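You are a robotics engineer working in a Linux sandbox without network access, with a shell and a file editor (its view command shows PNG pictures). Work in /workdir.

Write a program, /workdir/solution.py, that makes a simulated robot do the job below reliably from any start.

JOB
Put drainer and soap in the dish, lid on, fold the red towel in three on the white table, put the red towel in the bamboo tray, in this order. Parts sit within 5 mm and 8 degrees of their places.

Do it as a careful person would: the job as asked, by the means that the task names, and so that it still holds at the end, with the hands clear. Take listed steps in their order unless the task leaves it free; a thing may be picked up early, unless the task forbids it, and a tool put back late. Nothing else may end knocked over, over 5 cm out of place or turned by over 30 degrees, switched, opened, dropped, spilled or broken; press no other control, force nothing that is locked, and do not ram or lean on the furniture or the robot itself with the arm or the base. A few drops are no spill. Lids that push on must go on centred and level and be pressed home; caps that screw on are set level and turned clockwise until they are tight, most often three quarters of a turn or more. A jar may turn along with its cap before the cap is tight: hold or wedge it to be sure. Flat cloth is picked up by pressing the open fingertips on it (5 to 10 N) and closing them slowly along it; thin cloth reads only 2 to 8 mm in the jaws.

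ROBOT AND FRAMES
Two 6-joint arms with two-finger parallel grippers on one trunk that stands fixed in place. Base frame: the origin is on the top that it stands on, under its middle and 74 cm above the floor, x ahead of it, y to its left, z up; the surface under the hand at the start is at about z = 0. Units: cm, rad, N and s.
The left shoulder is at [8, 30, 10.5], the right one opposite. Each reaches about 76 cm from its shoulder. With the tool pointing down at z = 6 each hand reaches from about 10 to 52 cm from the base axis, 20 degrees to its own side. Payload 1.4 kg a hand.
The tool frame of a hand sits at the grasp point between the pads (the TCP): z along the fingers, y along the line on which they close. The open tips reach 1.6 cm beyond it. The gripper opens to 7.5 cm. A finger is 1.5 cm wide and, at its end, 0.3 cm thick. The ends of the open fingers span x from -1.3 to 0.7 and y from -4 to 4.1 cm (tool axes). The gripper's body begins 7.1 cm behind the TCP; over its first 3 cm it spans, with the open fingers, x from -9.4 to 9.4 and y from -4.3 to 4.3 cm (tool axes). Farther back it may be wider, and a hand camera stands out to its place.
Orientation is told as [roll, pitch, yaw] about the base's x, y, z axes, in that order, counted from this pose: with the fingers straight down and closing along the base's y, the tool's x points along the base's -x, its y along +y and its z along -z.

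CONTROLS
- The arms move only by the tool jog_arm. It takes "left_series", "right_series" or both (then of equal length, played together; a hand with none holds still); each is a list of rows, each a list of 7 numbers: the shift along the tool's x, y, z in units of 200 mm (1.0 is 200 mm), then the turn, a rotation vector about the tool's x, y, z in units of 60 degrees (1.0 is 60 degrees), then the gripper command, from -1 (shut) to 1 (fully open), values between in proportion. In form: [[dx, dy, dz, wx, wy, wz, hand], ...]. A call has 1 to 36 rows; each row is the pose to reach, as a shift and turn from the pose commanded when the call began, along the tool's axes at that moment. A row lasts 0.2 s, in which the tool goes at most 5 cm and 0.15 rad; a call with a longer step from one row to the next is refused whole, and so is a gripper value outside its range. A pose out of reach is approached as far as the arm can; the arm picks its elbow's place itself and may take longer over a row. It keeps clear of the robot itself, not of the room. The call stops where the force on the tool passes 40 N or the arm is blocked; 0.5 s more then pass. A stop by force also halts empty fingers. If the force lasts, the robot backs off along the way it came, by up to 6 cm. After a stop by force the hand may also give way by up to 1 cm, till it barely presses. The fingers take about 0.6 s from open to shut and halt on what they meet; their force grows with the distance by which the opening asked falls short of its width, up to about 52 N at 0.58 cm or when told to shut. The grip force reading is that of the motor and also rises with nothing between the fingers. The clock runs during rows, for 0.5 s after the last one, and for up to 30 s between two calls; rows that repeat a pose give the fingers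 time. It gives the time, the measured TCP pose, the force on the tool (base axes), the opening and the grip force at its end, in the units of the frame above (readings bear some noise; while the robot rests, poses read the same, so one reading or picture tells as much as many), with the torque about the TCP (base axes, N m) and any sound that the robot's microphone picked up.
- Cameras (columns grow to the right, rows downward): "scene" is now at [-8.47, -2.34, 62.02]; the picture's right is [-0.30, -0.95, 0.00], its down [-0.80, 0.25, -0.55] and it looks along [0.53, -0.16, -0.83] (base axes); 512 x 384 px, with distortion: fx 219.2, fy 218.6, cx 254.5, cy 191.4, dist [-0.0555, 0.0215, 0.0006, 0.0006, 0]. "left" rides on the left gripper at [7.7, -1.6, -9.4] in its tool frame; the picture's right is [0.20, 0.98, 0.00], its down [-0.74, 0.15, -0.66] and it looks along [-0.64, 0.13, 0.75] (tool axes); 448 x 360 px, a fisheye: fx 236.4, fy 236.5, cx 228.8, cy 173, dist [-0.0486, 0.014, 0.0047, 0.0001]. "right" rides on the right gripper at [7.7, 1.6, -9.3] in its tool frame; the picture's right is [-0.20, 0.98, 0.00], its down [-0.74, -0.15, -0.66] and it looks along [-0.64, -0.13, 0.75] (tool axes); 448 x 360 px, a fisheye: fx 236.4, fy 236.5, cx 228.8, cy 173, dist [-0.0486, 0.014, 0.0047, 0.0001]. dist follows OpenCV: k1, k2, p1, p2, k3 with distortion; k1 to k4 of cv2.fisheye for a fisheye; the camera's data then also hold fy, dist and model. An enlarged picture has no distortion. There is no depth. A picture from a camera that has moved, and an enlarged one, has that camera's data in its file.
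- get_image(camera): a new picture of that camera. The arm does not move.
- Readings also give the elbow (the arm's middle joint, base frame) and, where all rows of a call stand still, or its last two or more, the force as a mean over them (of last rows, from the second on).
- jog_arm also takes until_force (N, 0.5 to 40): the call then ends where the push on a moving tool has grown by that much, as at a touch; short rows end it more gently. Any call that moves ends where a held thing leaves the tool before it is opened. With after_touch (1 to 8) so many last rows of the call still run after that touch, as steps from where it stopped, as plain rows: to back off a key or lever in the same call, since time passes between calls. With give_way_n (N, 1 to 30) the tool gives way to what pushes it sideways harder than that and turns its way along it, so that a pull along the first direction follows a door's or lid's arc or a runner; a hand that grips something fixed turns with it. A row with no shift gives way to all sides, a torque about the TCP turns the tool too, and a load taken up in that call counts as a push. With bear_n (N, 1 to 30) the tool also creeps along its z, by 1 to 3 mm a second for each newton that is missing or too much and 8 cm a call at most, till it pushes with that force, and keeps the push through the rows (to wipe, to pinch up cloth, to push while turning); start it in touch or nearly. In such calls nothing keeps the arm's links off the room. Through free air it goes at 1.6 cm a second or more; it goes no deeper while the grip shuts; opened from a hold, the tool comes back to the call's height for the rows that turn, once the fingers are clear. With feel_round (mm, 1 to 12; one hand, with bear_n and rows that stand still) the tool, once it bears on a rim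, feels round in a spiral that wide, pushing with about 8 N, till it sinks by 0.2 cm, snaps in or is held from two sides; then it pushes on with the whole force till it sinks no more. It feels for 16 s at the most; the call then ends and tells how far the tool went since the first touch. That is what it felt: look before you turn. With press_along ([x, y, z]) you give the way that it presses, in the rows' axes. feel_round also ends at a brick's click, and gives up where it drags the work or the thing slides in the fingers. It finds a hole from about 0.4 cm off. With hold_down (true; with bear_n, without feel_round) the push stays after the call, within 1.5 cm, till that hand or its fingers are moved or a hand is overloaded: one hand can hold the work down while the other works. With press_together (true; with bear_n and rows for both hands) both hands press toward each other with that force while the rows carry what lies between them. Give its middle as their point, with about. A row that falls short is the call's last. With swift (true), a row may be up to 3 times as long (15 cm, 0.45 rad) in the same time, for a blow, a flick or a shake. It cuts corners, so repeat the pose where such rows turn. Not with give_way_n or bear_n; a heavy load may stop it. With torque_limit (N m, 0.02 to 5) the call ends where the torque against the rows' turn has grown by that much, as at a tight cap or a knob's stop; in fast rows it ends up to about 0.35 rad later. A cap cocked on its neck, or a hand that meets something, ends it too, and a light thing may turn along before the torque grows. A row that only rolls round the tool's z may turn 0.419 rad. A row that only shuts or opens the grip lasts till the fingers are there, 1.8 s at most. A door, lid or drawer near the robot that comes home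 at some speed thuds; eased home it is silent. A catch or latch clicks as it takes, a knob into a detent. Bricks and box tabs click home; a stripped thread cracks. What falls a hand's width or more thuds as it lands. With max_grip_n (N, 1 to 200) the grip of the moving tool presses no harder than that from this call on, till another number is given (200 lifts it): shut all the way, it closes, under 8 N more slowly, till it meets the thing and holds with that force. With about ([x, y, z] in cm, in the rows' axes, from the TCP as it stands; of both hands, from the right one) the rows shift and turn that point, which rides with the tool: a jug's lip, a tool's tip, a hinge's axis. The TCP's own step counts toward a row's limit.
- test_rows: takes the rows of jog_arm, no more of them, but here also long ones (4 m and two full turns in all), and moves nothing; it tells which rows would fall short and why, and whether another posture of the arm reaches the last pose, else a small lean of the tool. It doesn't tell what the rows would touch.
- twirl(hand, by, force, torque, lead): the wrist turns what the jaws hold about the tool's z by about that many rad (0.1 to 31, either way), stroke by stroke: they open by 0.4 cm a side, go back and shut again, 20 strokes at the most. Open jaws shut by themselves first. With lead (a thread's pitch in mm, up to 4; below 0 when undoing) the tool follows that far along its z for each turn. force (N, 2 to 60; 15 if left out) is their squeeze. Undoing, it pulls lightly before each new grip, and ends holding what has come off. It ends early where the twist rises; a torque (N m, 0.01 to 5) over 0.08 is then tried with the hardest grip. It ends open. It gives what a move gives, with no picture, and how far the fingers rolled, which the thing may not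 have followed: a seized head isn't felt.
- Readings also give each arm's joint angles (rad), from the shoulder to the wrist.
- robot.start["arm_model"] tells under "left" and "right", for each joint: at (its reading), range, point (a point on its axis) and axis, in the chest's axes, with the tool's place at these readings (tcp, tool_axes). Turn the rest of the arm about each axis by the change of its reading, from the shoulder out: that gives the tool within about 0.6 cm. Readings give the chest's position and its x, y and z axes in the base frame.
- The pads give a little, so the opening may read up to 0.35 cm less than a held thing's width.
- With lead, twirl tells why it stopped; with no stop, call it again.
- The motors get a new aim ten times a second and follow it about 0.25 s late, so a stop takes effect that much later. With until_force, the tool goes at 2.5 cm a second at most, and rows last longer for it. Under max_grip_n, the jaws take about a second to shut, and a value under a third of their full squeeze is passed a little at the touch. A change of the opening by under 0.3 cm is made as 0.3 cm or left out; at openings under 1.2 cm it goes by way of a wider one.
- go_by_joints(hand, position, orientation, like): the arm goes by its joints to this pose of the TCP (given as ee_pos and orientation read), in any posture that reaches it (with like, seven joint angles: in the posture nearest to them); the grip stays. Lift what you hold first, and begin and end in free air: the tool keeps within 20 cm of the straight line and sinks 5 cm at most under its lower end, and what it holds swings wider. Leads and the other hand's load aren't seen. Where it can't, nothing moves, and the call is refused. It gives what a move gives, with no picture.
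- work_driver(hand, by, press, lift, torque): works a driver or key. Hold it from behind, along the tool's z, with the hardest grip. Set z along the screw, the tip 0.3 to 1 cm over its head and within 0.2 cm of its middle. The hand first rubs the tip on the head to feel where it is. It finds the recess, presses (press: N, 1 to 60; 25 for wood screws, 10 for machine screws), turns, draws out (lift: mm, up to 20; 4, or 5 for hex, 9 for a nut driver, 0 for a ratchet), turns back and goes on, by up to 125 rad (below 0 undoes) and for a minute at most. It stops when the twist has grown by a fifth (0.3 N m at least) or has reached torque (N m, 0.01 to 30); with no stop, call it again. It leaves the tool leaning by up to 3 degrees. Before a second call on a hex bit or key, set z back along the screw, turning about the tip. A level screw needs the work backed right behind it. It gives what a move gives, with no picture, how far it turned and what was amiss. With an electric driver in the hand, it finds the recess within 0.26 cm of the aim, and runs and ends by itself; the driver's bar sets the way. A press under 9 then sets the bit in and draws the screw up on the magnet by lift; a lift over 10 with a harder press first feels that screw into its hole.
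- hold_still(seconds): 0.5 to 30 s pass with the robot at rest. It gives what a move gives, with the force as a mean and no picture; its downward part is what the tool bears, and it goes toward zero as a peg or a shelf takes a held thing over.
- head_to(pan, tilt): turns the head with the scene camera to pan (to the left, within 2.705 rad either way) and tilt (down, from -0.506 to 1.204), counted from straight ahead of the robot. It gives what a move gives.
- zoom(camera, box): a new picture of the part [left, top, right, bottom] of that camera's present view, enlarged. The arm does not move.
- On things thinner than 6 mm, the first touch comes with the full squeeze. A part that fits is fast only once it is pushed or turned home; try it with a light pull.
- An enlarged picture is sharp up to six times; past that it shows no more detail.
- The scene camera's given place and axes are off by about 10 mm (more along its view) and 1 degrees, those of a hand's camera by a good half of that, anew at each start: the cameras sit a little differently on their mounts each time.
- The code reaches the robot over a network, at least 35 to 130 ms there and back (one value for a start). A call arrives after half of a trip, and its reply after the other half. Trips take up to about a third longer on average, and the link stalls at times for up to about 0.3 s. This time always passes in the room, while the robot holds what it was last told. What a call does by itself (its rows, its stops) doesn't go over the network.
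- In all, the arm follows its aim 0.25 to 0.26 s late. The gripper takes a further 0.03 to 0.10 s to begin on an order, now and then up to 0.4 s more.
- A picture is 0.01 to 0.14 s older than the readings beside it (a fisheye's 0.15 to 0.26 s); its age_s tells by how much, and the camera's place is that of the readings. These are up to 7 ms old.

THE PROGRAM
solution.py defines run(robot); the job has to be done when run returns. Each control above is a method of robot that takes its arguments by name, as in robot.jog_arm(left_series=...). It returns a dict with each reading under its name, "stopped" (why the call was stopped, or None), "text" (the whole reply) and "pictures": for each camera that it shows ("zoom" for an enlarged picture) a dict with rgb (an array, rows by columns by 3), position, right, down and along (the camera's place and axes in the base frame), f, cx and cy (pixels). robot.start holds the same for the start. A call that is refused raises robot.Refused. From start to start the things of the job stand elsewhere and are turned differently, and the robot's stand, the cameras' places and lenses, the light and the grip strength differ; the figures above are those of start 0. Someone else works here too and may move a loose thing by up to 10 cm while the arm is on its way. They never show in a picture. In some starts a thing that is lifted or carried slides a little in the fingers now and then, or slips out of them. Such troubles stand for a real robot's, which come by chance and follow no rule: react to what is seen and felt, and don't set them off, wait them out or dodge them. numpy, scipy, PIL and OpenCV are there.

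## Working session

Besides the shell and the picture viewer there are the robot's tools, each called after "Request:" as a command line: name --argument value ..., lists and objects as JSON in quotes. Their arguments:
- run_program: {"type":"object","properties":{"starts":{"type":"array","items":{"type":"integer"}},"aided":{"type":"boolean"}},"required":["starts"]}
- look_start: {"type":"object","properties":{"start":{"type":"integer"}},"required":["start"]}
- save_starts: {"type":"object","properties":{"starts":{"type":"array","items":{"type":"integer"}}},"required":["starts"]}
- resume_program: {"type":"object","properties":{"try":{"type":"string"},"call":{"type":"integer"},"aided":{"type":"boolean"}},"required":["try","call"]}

Start 0 reads:
time: 0.0
left_ee_pos: [39.71, 29.42, 12.73]
left_orientation: [-0.01, 0.012, 0.003]
left_wrist_force: [0.3, -0.8, 0.6]
left_ft_torque: [0.01, 0.04, -0.01]
left_width: 7.5
left_gripper_force: 0.1
left_joint angles: [0.01, 0.442, 0.0, 1.276, 1.436, 1.56, 0.014]
left_elbow: [19.29, 29.9, 34.4]
right_ee_pos: [39.41, -29.42, 12.65]
right_orientation: [0.013, 0.035, 0.001]
right_wrist_force: [1.1, 0.5, -0.3]
right_ft_torque: [0.04, 0.02, 0.02]
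right_width: 7.5
right_gripper_force: 0.0
right_joint angles: [0.01, 0.452, 0.0, 1.269, 1.456, 1.559, 0.009]
right_elbow: [19.5, -29.9, 34.31]
chest position: [-0.01, -0.01, 10.48]
chest axes: [[1.0, 0.0, 0.0], [0.0, 1.0, 0.0], [0.0, 0.0, 1.0]]
head pan, tilt: [-0.302, 0.986]
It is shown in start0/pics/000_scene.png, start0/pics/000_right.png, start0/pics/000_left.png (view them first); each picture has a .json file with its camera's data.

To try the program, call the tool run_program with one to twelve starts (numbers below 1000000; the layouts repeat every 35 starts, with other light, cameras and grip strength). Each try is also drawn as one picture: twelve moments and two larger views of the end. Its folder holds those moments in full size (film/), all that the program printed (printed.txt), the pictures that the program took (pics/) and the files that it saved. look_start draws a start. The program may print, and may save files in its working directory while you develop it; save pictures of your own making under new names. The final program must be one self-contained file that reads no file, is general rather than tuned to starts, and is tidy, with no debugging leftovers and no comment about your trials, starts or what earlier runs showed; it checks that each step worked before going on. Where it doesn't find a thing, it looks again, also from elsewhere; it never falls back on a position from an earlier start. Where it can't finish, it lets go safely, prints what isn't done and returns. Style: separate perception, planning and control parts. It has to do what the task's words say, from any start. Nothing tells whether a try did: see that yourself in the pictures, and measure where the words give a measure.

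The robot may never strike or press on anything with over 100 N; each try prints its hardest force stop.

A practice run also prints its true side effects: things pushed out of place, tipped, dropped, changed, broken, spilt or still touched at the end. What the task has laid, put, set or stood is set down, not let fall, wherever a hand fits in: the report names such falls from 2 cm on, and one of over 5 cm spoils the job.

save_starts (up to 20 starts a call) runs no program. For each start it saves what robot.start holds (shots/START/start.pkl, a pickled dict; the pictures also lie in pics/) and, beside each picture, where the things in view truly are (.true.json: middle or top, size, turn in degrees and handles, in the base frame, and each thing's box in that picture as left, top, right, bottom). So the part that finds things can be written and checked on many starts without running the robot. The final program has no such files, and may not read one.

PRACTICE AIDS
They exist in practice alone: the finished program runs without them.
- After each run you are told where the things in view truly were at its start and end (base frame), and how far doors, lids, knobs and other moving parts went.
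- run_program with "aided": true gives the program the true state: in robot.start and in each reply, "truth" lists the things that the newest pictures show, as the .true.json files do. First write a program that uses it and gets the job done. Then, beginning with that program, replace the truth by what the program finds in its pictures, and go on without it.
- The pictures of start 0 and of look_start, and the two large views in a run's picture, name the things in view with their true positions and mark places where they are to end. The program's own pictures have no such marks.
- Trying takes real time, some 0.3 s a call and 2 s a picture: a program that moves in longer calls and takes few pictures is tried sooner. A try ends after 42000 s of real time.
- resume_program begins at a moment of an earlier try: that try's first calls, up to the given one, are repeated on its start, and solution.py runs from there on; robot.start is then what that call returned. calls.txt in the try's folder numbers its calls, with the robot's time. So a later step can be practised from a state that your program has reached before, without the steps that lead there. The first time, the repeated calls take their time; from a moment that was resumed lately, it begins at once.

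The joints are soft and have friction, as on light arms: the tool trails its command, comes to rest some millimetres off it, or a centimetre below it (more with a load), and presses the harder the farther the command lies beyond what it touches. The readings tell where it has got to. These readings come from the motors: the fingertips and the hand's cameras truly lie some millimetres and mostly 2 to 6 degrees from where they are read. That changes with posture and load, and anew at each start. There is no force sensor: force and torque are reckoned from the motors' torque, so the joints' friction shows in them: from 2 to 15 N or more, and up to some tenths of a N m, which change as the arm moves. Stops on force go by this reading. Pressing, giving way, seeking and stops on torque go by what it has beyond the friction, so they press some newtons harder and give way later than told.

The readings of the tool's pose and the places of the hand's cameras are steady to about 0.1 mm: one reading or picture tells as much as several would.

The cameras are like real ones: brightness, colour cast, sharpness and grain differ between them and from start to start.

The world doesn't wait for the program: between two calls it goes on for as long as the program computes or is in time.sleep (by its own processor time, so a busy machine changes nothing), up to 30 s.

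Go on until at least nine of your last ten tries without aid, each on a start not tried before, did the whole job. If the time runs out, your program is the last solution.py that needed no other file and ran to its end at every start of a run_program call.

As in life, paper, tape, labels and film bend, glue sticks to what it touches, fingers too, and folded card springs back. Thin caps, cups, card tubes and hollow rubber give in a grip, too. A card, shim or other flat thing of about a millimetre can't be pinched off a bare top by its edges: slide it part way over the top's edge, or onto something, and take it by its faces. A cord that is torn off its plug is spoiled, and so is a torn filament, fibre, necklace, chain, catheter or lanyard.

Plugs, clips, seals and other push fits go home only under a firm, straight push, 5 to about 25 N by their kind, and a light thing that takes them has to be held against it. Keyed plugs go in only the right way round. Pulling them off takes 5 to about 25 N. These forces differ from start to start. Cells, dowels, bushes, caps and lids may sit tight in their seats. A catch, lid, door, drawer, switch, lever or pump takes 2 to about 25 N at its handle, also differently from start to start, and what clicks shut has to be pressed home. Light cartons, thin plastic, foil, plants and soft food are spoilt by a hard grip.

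```bash
cd /workdir; ls -laR . | head -50; cat start0/pics/*.json; nproc; free -g; python3 -c "import cv2, scipy, numpy; print(cv2.__version__, scipy.__version__, numpy.__version__)"; pip list 2>/dev/null
```

```text
.:
total 16
drwxr-xr-x  4 agent agent 4096 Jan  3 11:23 .
drwxr-xr-x 22 root  root  4096 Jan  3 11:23 ..
drwxr-xr-x  2 agent agent 4096 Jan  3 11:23 pics
drwxr-xr-x  3 agent agent 4096 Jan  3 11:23 start0

./pics:
total 8
drwxr-xr-x 2 agent agent 4096 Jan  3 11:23 .
drwxr-xr-x 4 agent agent 4096 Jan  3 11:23 ..

./start0:
total 12
drwxr-xr-x 3 agent agent 4096 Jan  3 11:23 .
drwxr-xr-x 4 agent agent 4096 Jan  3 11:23 ..
drwxr-xr-x 2 agent agent 4096 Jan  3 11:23 pics

./start0/pics:
total 756
drwxr-xr-x 2 agent agent   4096 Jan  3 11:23 .
drwxr-xr-x 3 agent agent   4096 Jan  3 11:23 ..
-rw-r--r-- 1 agent agent    270 Jan  1  1970 000_left.json
-rw-r--r-- 1 agent agent 212264 Jan  1  1970 000_left.png
-rw-r--r-- 1 agent agent    272 Jan  1  1970 000_right.json
-rw-r--r-- 1 agent agent 224371 Jan  1  1970 000_right.png
-rw-r--r-- 1 agent agent    274 Jan  1  1970 000_scene.json
-rw-r--r-- 1 agent agent 313935 Jan  1  1970 000_scene.png
{"position": [32.15, 27.71, 22.17], "right": [-0.2063, 0.9785, -0.0065], "down": [0.7469, 0.1617, 0.645], "along": [0.6321, 0.1282, -0.7643], "f": 236.4, "cx": 228.8, "cy": 173.0, "fy": 236.5, "dist": [-0.0486, 0.014, 0.0047, 0.0001], "model": "fisheye", "age_s": 0.237}{"position": [32.13, -28.03, 22.18], "right": [0.2027, 0.9792, 0.0053], "down": [0.7619, -0.1611, 0.6273], "along": [0.6152, -0.1232, -0.7787], "f": 236.4, "cx": 228.8, "cy": 173.0, "fy": 236.5, "dist": [-0.0486, 0.014, 0.0047, 0.0001], "model": "fisheye", "age_s": 0.199}{"position": [-8.47, -2.34, 62.02], "right": [-0.2969, -0.9549, 0.0], "down": [-0.7962, 0.2475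, -0.5521], "along": [0.5272, -0.1639, -0.8338], "f": 219.2, "cx": 254.5, "cy": 191.4, "fy": 218.6, "dist": [-0.0555, 0.0215, 0.0006, 0.0006, 0], "model": "radial", "age_s": 0.043}2
               total        used        free      shared  buff/cache   available
Mem:               3           0           3           0           0           3
Swap:              0           0           0
4.12.0 1.16.1 2.3.5
```

View /workdir/start0/pics/000_scene.png

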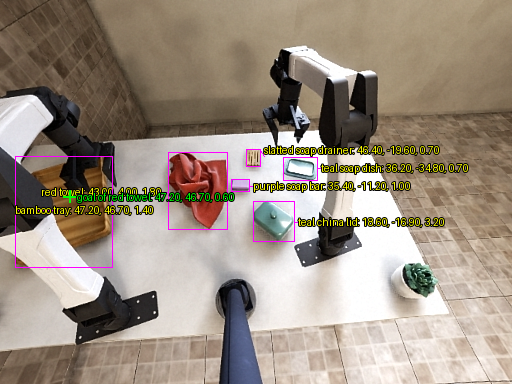

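View /workdir/start0/pics/000_right.png

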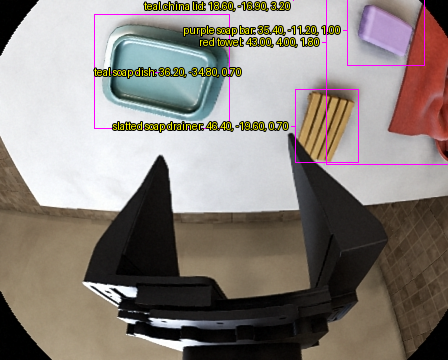

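View /workdir/start0/pics/000_left.png

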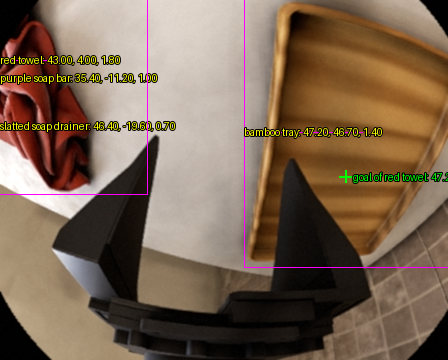

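Request:
save_starts --starts '[0,1,2,3,4,5,6,7,8,9,10,11,12,13,14,15,16,17,18,19]'

```text
shots/0: start.pkl, pics/000_scene.true.json, pics/000_right.true.json, pics/000_left.true.json
shots/1: start.pkl, pics/000_scene.true.json, pics/000_right.true.json, pics/000_left.true.json
shots/2: start.pkl, pics/000_scene.true.json, pics/000_right.true.json, pics/000_left.true.json
shots/3: start.pkl, pics/000_scene.true.json, pics/000_right.true.json, pics/000_left.true.json
shots/4: start.pkl, pics/000_scene.true.json, pics/000_right.true.json, pics/000_left.true.json
shots/5: start.pkl, pics/000_scene.true.json, pics/000_right.true.json, pics/000_left.true.json
shots/6: start.pkl, pics/000_scene.true.json, pics/000_right.true.json, pics/000_left.true.json
shots/7: start.pkl, pics/000_scene.true.json, pics/000_right.true.json, pics/000_left.true.json
shots/8: start.pkl, pics/000_scene.true.json, pics/000_right.true.json, pics/000_left.true.json
shots/9: start.pkl, pics/000_scene.true.json, pics/000_right.true.json, pics/000_left.true.json
shots/10: start.pkl, pics/000_scene.true.json, pics/000_right.true.json, pics/000_left.true.json
shots/11: start.pkl, pics/000_scene.true.json, pics/000_right.true.json, pics/000_left.true.json
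shots/12: start.pkl, pics/000_scene.true.json, pics/000_right.true.json, pics/000_left.true.json
shots/13: start.pkl, pics/000_scene.true.json, pics/000_right.true.json, pics/000_left.true.json
shots/14: start.pkl, pics/000_scene.true.json, pics/000_right.true.json, pics/000_left.true.json
shots/15: start.pkl, pics/000_scene.true.json, pics/000_right.true.json, pics/000_left.true.json
shots/16: start.pkl, pics/000_scene.true.json, pics/000_right.true.json, pics/000_left.true.json
shots/17: start.pkl, pics/000_scene.true.json, pics/000_right.true.json, pics/000_left.true.json
shots/18: start.pkl, pics/000_scene.true.json, pics/000_right.true.json, pics/000_left.true.json
shots/19: start.pkl, pics/000_scene.true.json, pics/000_right.true.json, pics/000_left.true.json
```

Request:
look_start --start 1

```text
time: 0.0
left_ee_pos: [39.83, 29.41, 11.48]
left_orientation: [-0.012, 0.007, -0.002]
left_wrist_force: [0.3, 0.2, 0.4]
left_ft_torque: [0.0, 0.01, 0.01]
left_width: 7.5
left_gripper_force: 0.0
left_joint angles: [0.01, 0.438, 0.0, 1.33, 1.381, 1.557, 0.009]
left_elbow: [19.19, 29.9, 34.39]
right_ee_pos: [39.89, -29.45, 11.96]
right_orientation: [0.011, 0.019, -0.002]
right_wrist_force: [0.0, 0.4, -0.8]
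right_ft_torque: [-0.01, -0.01, 0.01]
right_width: 7.5
right_gripper_force: 0.1
right_joint angles: [0.009, 0.454, 0.0, 1.29, 1.417, 1.56, 0.012]
right_elbow: [19.6, -29.9, 34.19]
chest position: [-0.01, 0.0, 10.49]
chest axes: [[1.0, 0.0, 0.0], [0.0, 1.0, 0.0], [0.0, 0.0, 1.0]]
head pan, tilt: [0.005, 1.196]
pictures: runs/002_start1/pics/000_scene.png, runs/002_start1/pics/000_right.png, runs/002_start1/pics/000_left.png
```

Request:
save_starts --starts '[20,21,22,23,24,25,26,27,28,29,30,31,32,33,34,35,36,37,38,39]'

```text
shots/20: start.pkl, pics/000_scene.true.json, pics/000_right.true.json, pics/000_left.true.json
shots/21: start.pkl, pics/000_scene.true.json, pics/000_right.true.json, pics/000_left.true.json
shots/22: start.pkl, pics/000_scene.true.json, pics/000_right.true.json, pics/000_left.true.json
shots/23: start.pkl, pics/000_scene.true.json, pics/000_right.true.json, pics/000_left.true.json
shots/24: start.pkl, pics/000_scene.true.json, pics/000_right.true.json, pics/000_left.true.json
shots/25: start.pkl, pics/000_scene.true.json, pics/000_right.true.json, pics/000_left.true.json
shots/26: start.pkl, pics/000_scene.true.json, pics/000_right.true.json, pics/000_left.true.json
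shots/27: start.pkl, pics/000_scene.true.json, pics/000_right.true.json, pics/000_left.true.json
shots/28: start.pkl, pics/000_scene.true.json, pics/000_right.true.json, pics/000_left.true.json
shots/29: start.pkl, pics/000_scene.true.json, pics/000_right.true.json, pics/000_left.true.json
shots/30: start.pkl, pics/000_scene.true.json, pics/000_right.true.json, pics/000_left.true.json
shots/31: start.pkl, pics/000_scene.true.json, pics/000_right.true.json, pics/000_left.true.json
shots/32: start.pkl, pics/000_scene.true.json, pics/000_right.true.json, pics/000_left.true.json
shots/33: start.pkl, pics/000_scene.true.json, pics/000_right.true.json, pics/000_left.true.json
shots/34: start.pkl, pics/000_scene.true.json, pics/000_right.true.json, pics/000_left.true.json
shots/35: start.pkl, pics/000_scene.true.json, pics/000_right.true.json, pics/000_left.true.json
shots/36: start.pkl, pics/000_scene.true.json, pics/000_right.true.json, pics/000_left.true.json
shots/37: start.pkl, pics/000_scene.true.json, pics/000_right.true.json, pics/000_left.true.json
shots/38: start.pkl, pics/000_scene.true.json, pics/000_right.true.json, pics/000_left.true.json
shots/39: start.pkl, pics/000_scene.true.json, pics/000_right.true.json, pics/000_left.true.json
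```

```bash
cd /workdir; ls -R shots/0; cat shots/0/pics/000_scene.true.json; echo; cat shots/1/pics/000_scene.true.json; python3 -c "
import pickle
s=pickle.load(open('shots/0/start.pkl','rb'))
for k,v in s.items():
    if k=='pictures':
        for c,p in v.items(): print(c,{a:(b if a!='rgb' else b.shape) for a,b in p.items()})
    else: print(repr(k),repr(v))
"
```

```text
shots/0:
pics
start.pkl

shots/0/pics:
000_left.json
000_left.png
000_left.true.json
000_right.json
000_right.png
000_right.true.json
000_scene.json
000_scene.png
000_scene.true.json
{"time_s": 0.0, "things": [{"name": "teal soap dish", "centre": [36.2, -34.8, 0.7], "size": [12.4, 9.2, 1.3], "yaw": 57.0, "tilt": 0, "foot_top_z": [0.0, 1.3], "box": [283, 157, 317, 180]}, {"name": "slatted soap drainer", "centre": [46.4, -19.6, 0.7], "size": [8.4, 5.2, 1.3], "yaw": 160.0, "tilt": 0, "foot_top_z": [0.0, 1.3], "box": [246, 149, 260, 166]}, {"name": "purple soap bar", "centre": [35.4, -11.2, 1.0], "size": [6.2, 4.0, 1.9], "yaw": -110.0, "tilt": 0, "foot_top_z": [0.0, 1.9], "box": [231, 179, 249, 191]}, {"name": "teal china lid", "centre": [18.6, -16.9, 3.2], "size": [11.4, 8.2, 6.3], "yaw": -149.0, "tilt": 0, "foot_top_z": [0.0, 6.3], "box": [253, 201, 294, 241]}, {"name": "red towel", "centre": [43.0, 4.0, 1.8], "corners": [[26.3, 5.7, 1.8], [22.4, 2.6, 0.5], [48.8, -9.4, 0.3], [56.0, 10.4, 0.3]], "top_z": 5.8, "own_corners": [[56.0, 10.4, 0.3], [40.1, 10.7, 0.3], [22.4, 2.6, 0.5], [48.8, -9.4, 0.3]], "lies_open": 0.33, "box": [168, 152, 227, 229]}, {"name": "white table", "top": [31.8, 7.7, 0.0], "size": [138.0, 70.0], "yaw": 76.0}, {"name": "bamboo tray inside", "top": [47.2, 46.7, 0.6], "size": [23.0, 35.0], "yaw": 97.0}, {"name": "bamboo tray", "centre": [47.2, 46.7, 1.4], "size": [25.0, 37.0, 2.8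], "yaw": 97.0, "tilt": 0, "foot_top_z": [0.0, 2.8], "box": [15, 156, 112, 267]}]}
{"time_s": 0.0, "things": [{"name": "teal soap dish", "centre": [29.5, -15.7, 0.7], "size": [12.4, 9.2, 1.3], "yaw": 160.0, "tilt": 0, "foot_top_z": [0.0, 1.3], "box": [279, 139, 307, 169]}, {"name": "slatted soap drainer", "centre": [28.7, 4.7, 0.7], "size": [8.4, 5.2, 1.3], "yaw": 119.0, "tilt": 0, "foot_top_z": [0.0, 1.3], "box": [227, 144, 253, 164]}, {"name": "purple soap bar", "centre": [47.3, -7.7, 1.0], "size": [6.2, 4.0, 1.9], "yaw": 30.0, "tilt": 0, "foot_top_z": [0.0, 1.9], "box": [265, 109, 279, 124]}, {"name": "teal china lid", "centre": [14.7, 13.3, 3.2], "size": [11.4, 8.2, 6.3], "yaw": -87.0, "tilt": 0, "foot_top_z": [0.0, 6.3], "box": [195, 173, 230, 199]}, {"name": "red towel", "centre": [52.7, 8.2, 2.0], "corners": [[44.7, 21.0, 1.5], [37.9, 21.7, 1.7], [48.6, -3.7, 0.3], [66.3, 2.8, 0.7]], "top_z": 5.8, "own_corners": [[66.3, 2.8, 0.7], [55.3, 14.6, 0.3], [37.9, 21.7, 1.7], [48.6, -3.7, 0.3]], "lies_open": 0.29, "box": [198, 83, 262, 134]}, {"name": "white table", "top": [45.7, 22.0, 0.0], "size": [138.0, 70.0], "yaw": 32.0}, {"name": "bamboo tray inside", "top": [78.5, 42.1, 0.6], "size": [23.0, 35.0], "yaw": 44.0}, {"name": "bamboo tray", "centre": [78.5, 42.1, 1.4], "size": [25.0, 37.0, 2.8], "yaw": 44.0, "tilt": 0, "foot_top_z": [0.0, 2.8], "box": [122, 39, 214, 96]}]}'stopped' None
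'text' 'time: 0.0\nleft_ee_pos: [39.71, 29.42, 12.73]\nleft_orientation: [-0.01, 0.012, 0.003]\nleft_wrist_force: [0.3, -0.8, 0.6]\nleft_ft_torque: [0.01, 0.04, -0.01]\nleft_width: 7.5\nleft_gripper_force: 0.1\nleft_joint angles: [0.01, 0.442, 0.0, 1.276, 1.436, 1.56, 0.014]\nleft_elbow: [19.29, 29.9, 34.4]\nright_ee_pos: [39.41, -29.42, 12.65]\nright_orientation: [0.013, 0.035, 0.001]\nright_wrist_force: [1.1, 0.5, -0.3]\nright_ft_torque: [0.04, 0.02, 0.02]\nright_width: 7.5\nright_gripper_force: 0.0\nright_joint angles: [0.01, 0.452, 0.0, 1.269, 1.456, 1.559, 0.009]\nright_elbow: [19.5, -29.9, 34.31]\nchest position: [-0.01, -0.01, 10.48]\nchest axes: [[1.0, 0.0, 0.0], [0.0, 1.0, 0.0], [0.0, 0.0, 1.0]]\nhead pan, tilt: [-0.302, 0.986]'
'time' 0.0
'left_ee_pos' [39.71, 29.42, 12.73]
'left_orientation' [-0.01, 0.012, 0.003]
'left_wrist_force' [0.3, -0.8, 0.6]
'left_ft_torque' [0.01, 0.04, -0.01]
'left_width' 7.5
'left_gripper_force' 0.1
'left_joint angles' [0.01, 0.442, 0.0, 1.276, 1.436, 1.56, 0.014]
'left_elbow' [19.29, 29.9, 34.4]
'right_ee_pos' [39.41, -29.42, 12.65]
'right_orientation' [0.013, 0.035, 0.001]
'right_wrist_force' [1.1, 0.5, -0.3]
'right_ft_torque' [0.04, 0.02, 0.02]
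'right_width' 7.5
'right_gripper_force' 0.0
'right_joint angles' [0.01, 0.452, 0.0, 1.269, 1.456, 1.559, 0.009]
'right_elbow' [19.5, -29.9, 34.31]
'chest position' [-0.01, -0.01, 10.48]
'chest axes' [[1.0, 0.0, 0.0], [0.0, 1.0, 0.0], [0.0, 0.0, 1.0]]
'head pan, tilt' [-0.302, 0.986]
scene {'position': array([-8.47, -2.34, 62.02]), 'right': array([-0.2969, -0.9549,  0.    ]), 'down': array([-0.7962,  0.2475, -0.5521]), 'along': array([ 0.5272, -0.1639, -0.8338]), 'f': 219.2, 'cx': 254.5, 'cy': 191.4, 'fy': 218.6, 'dist': array([-0.0555,  0.0215,  0.0006,  0.0006,  0.    ]), 'model': 'radial', 'age_s': 0.043, 'rgb': (384, 512, 3)}
right {'position': array([ 32.13, -28.03,  22.18]), 'right': array([0.2027, 0.9792, 0.0053]), 'down': array([ 0.7619, -0.1611,  0.6273]), 'along': array([ 0.6152, -0.1232, -0.7787]), 'f': 236.4, 'cx': 228.8, 'cy': 173.0, 'fy': 236.5, 'dist': array([-0.0486,  0.014 ,  0.0047,  0.0001]), 'model': 'fisheye', 'age_s': 0.199, 'rgb': (360, 448, 3)}
left {'position': array([32.15, 27.71, 22.17]), 'right': array([-0.2063,  0.9785, -0.0065]), 'down': array([0.7469, 0.1617, 0.645 ]), 'along': array([ 0.6321,  0.1282, -0.7643]), 'f': 236.4, 'cx': 228.8, 'cy': 173.0, 'fy': 236.5, 'dist': array([-0.0486,  0.014 ,  0.0047,  0.0001]), 'model': 'fisheye', 'age_s': 0.237, 'rgb': (360, 448, 3)}
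'arm_model' {'left': {'at': [0.00995, 0.44244, 0.0, 1.27584, 1.43623, 1.56032, 0.01379], 'range': [[-2.58309, 3.01942], [-1.53589, 2.05949], [0.0, 0.0], [0.03491, 3.05433], [-1.53589, 1.53589], [0.03491, 3.10669], [-2.05949, 2.05949]], 'point': [[6.0, 30.0, -4.09], [8.0, 29.98, 0.0], [8.0, 29.98, 0.0], [19.3, 29.86, 23.86], [44.42, 29.61, 26.2], [48.27, 29.58, 18.75], [44.28, 29.58, 15.27]], 'axis': [[0.0, 0.0, -1.0], [0.01, 1.0, 0.0], [0.0, 0.0, 0.0], [0.01, 1.0, 0.0], [0.01, 1.0, 0.0], [0.9999, -0.01, -0.0127], [0.0128, 0.0104, 0.9999]], 'slides': [False, False, False, False, False, False, False], 'tcp': [39.71, 29.43, 2.23], 'tool_axes': [[-0.9999, -0.0038, 0.0129], [-0.0039, 0.9999, -0.0103], [-0.0128, -0.0104, -0.9999]]}, 'right': {'at': [0.00995, 0.45221, 0.0, 1.26903, 1.45578, 1.5584, 0.0089], 'range': [[-2.58309, 3.01942], [-1.53589, 2.05949], [0.0, 0.0], [0.03491, 3.05433], [-1.53589, 1.53589], [0.03491, 3.10669], [-2.05949, 2.05949]], 'point': [[6.0, -30.0, -4.09], [8.0, -29.98, 0.0], [8.0, -29.98, 0.0], [19.53, -29.86, 23.75], [44.65, -29.61, 26.01], [48.34, -29.58, 18.48], [44.27, -29.58, 15.09]], 'axis': [[0.0, 0.0, 1.0], [-0.0099, 1.0, 0.0], [0.0, 0.0, 0.0], [-0.0099, 1.0, 0.0], [-0.0099, 1.0, 0.0], [-0.9993, -0.0099, 0.0355], [-0.0356, 0.012, -0.9993]], 'slides': [False, False, False, False, False, False, False], 'tcp': [39.4, -29.42, 2.15], 'tool_axes': [[-0.9994, -0.001, 0.0356], [-0.0006, 0.9999, 0.0121], [-0.0356, 0.012, -0.9993]]}}
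```

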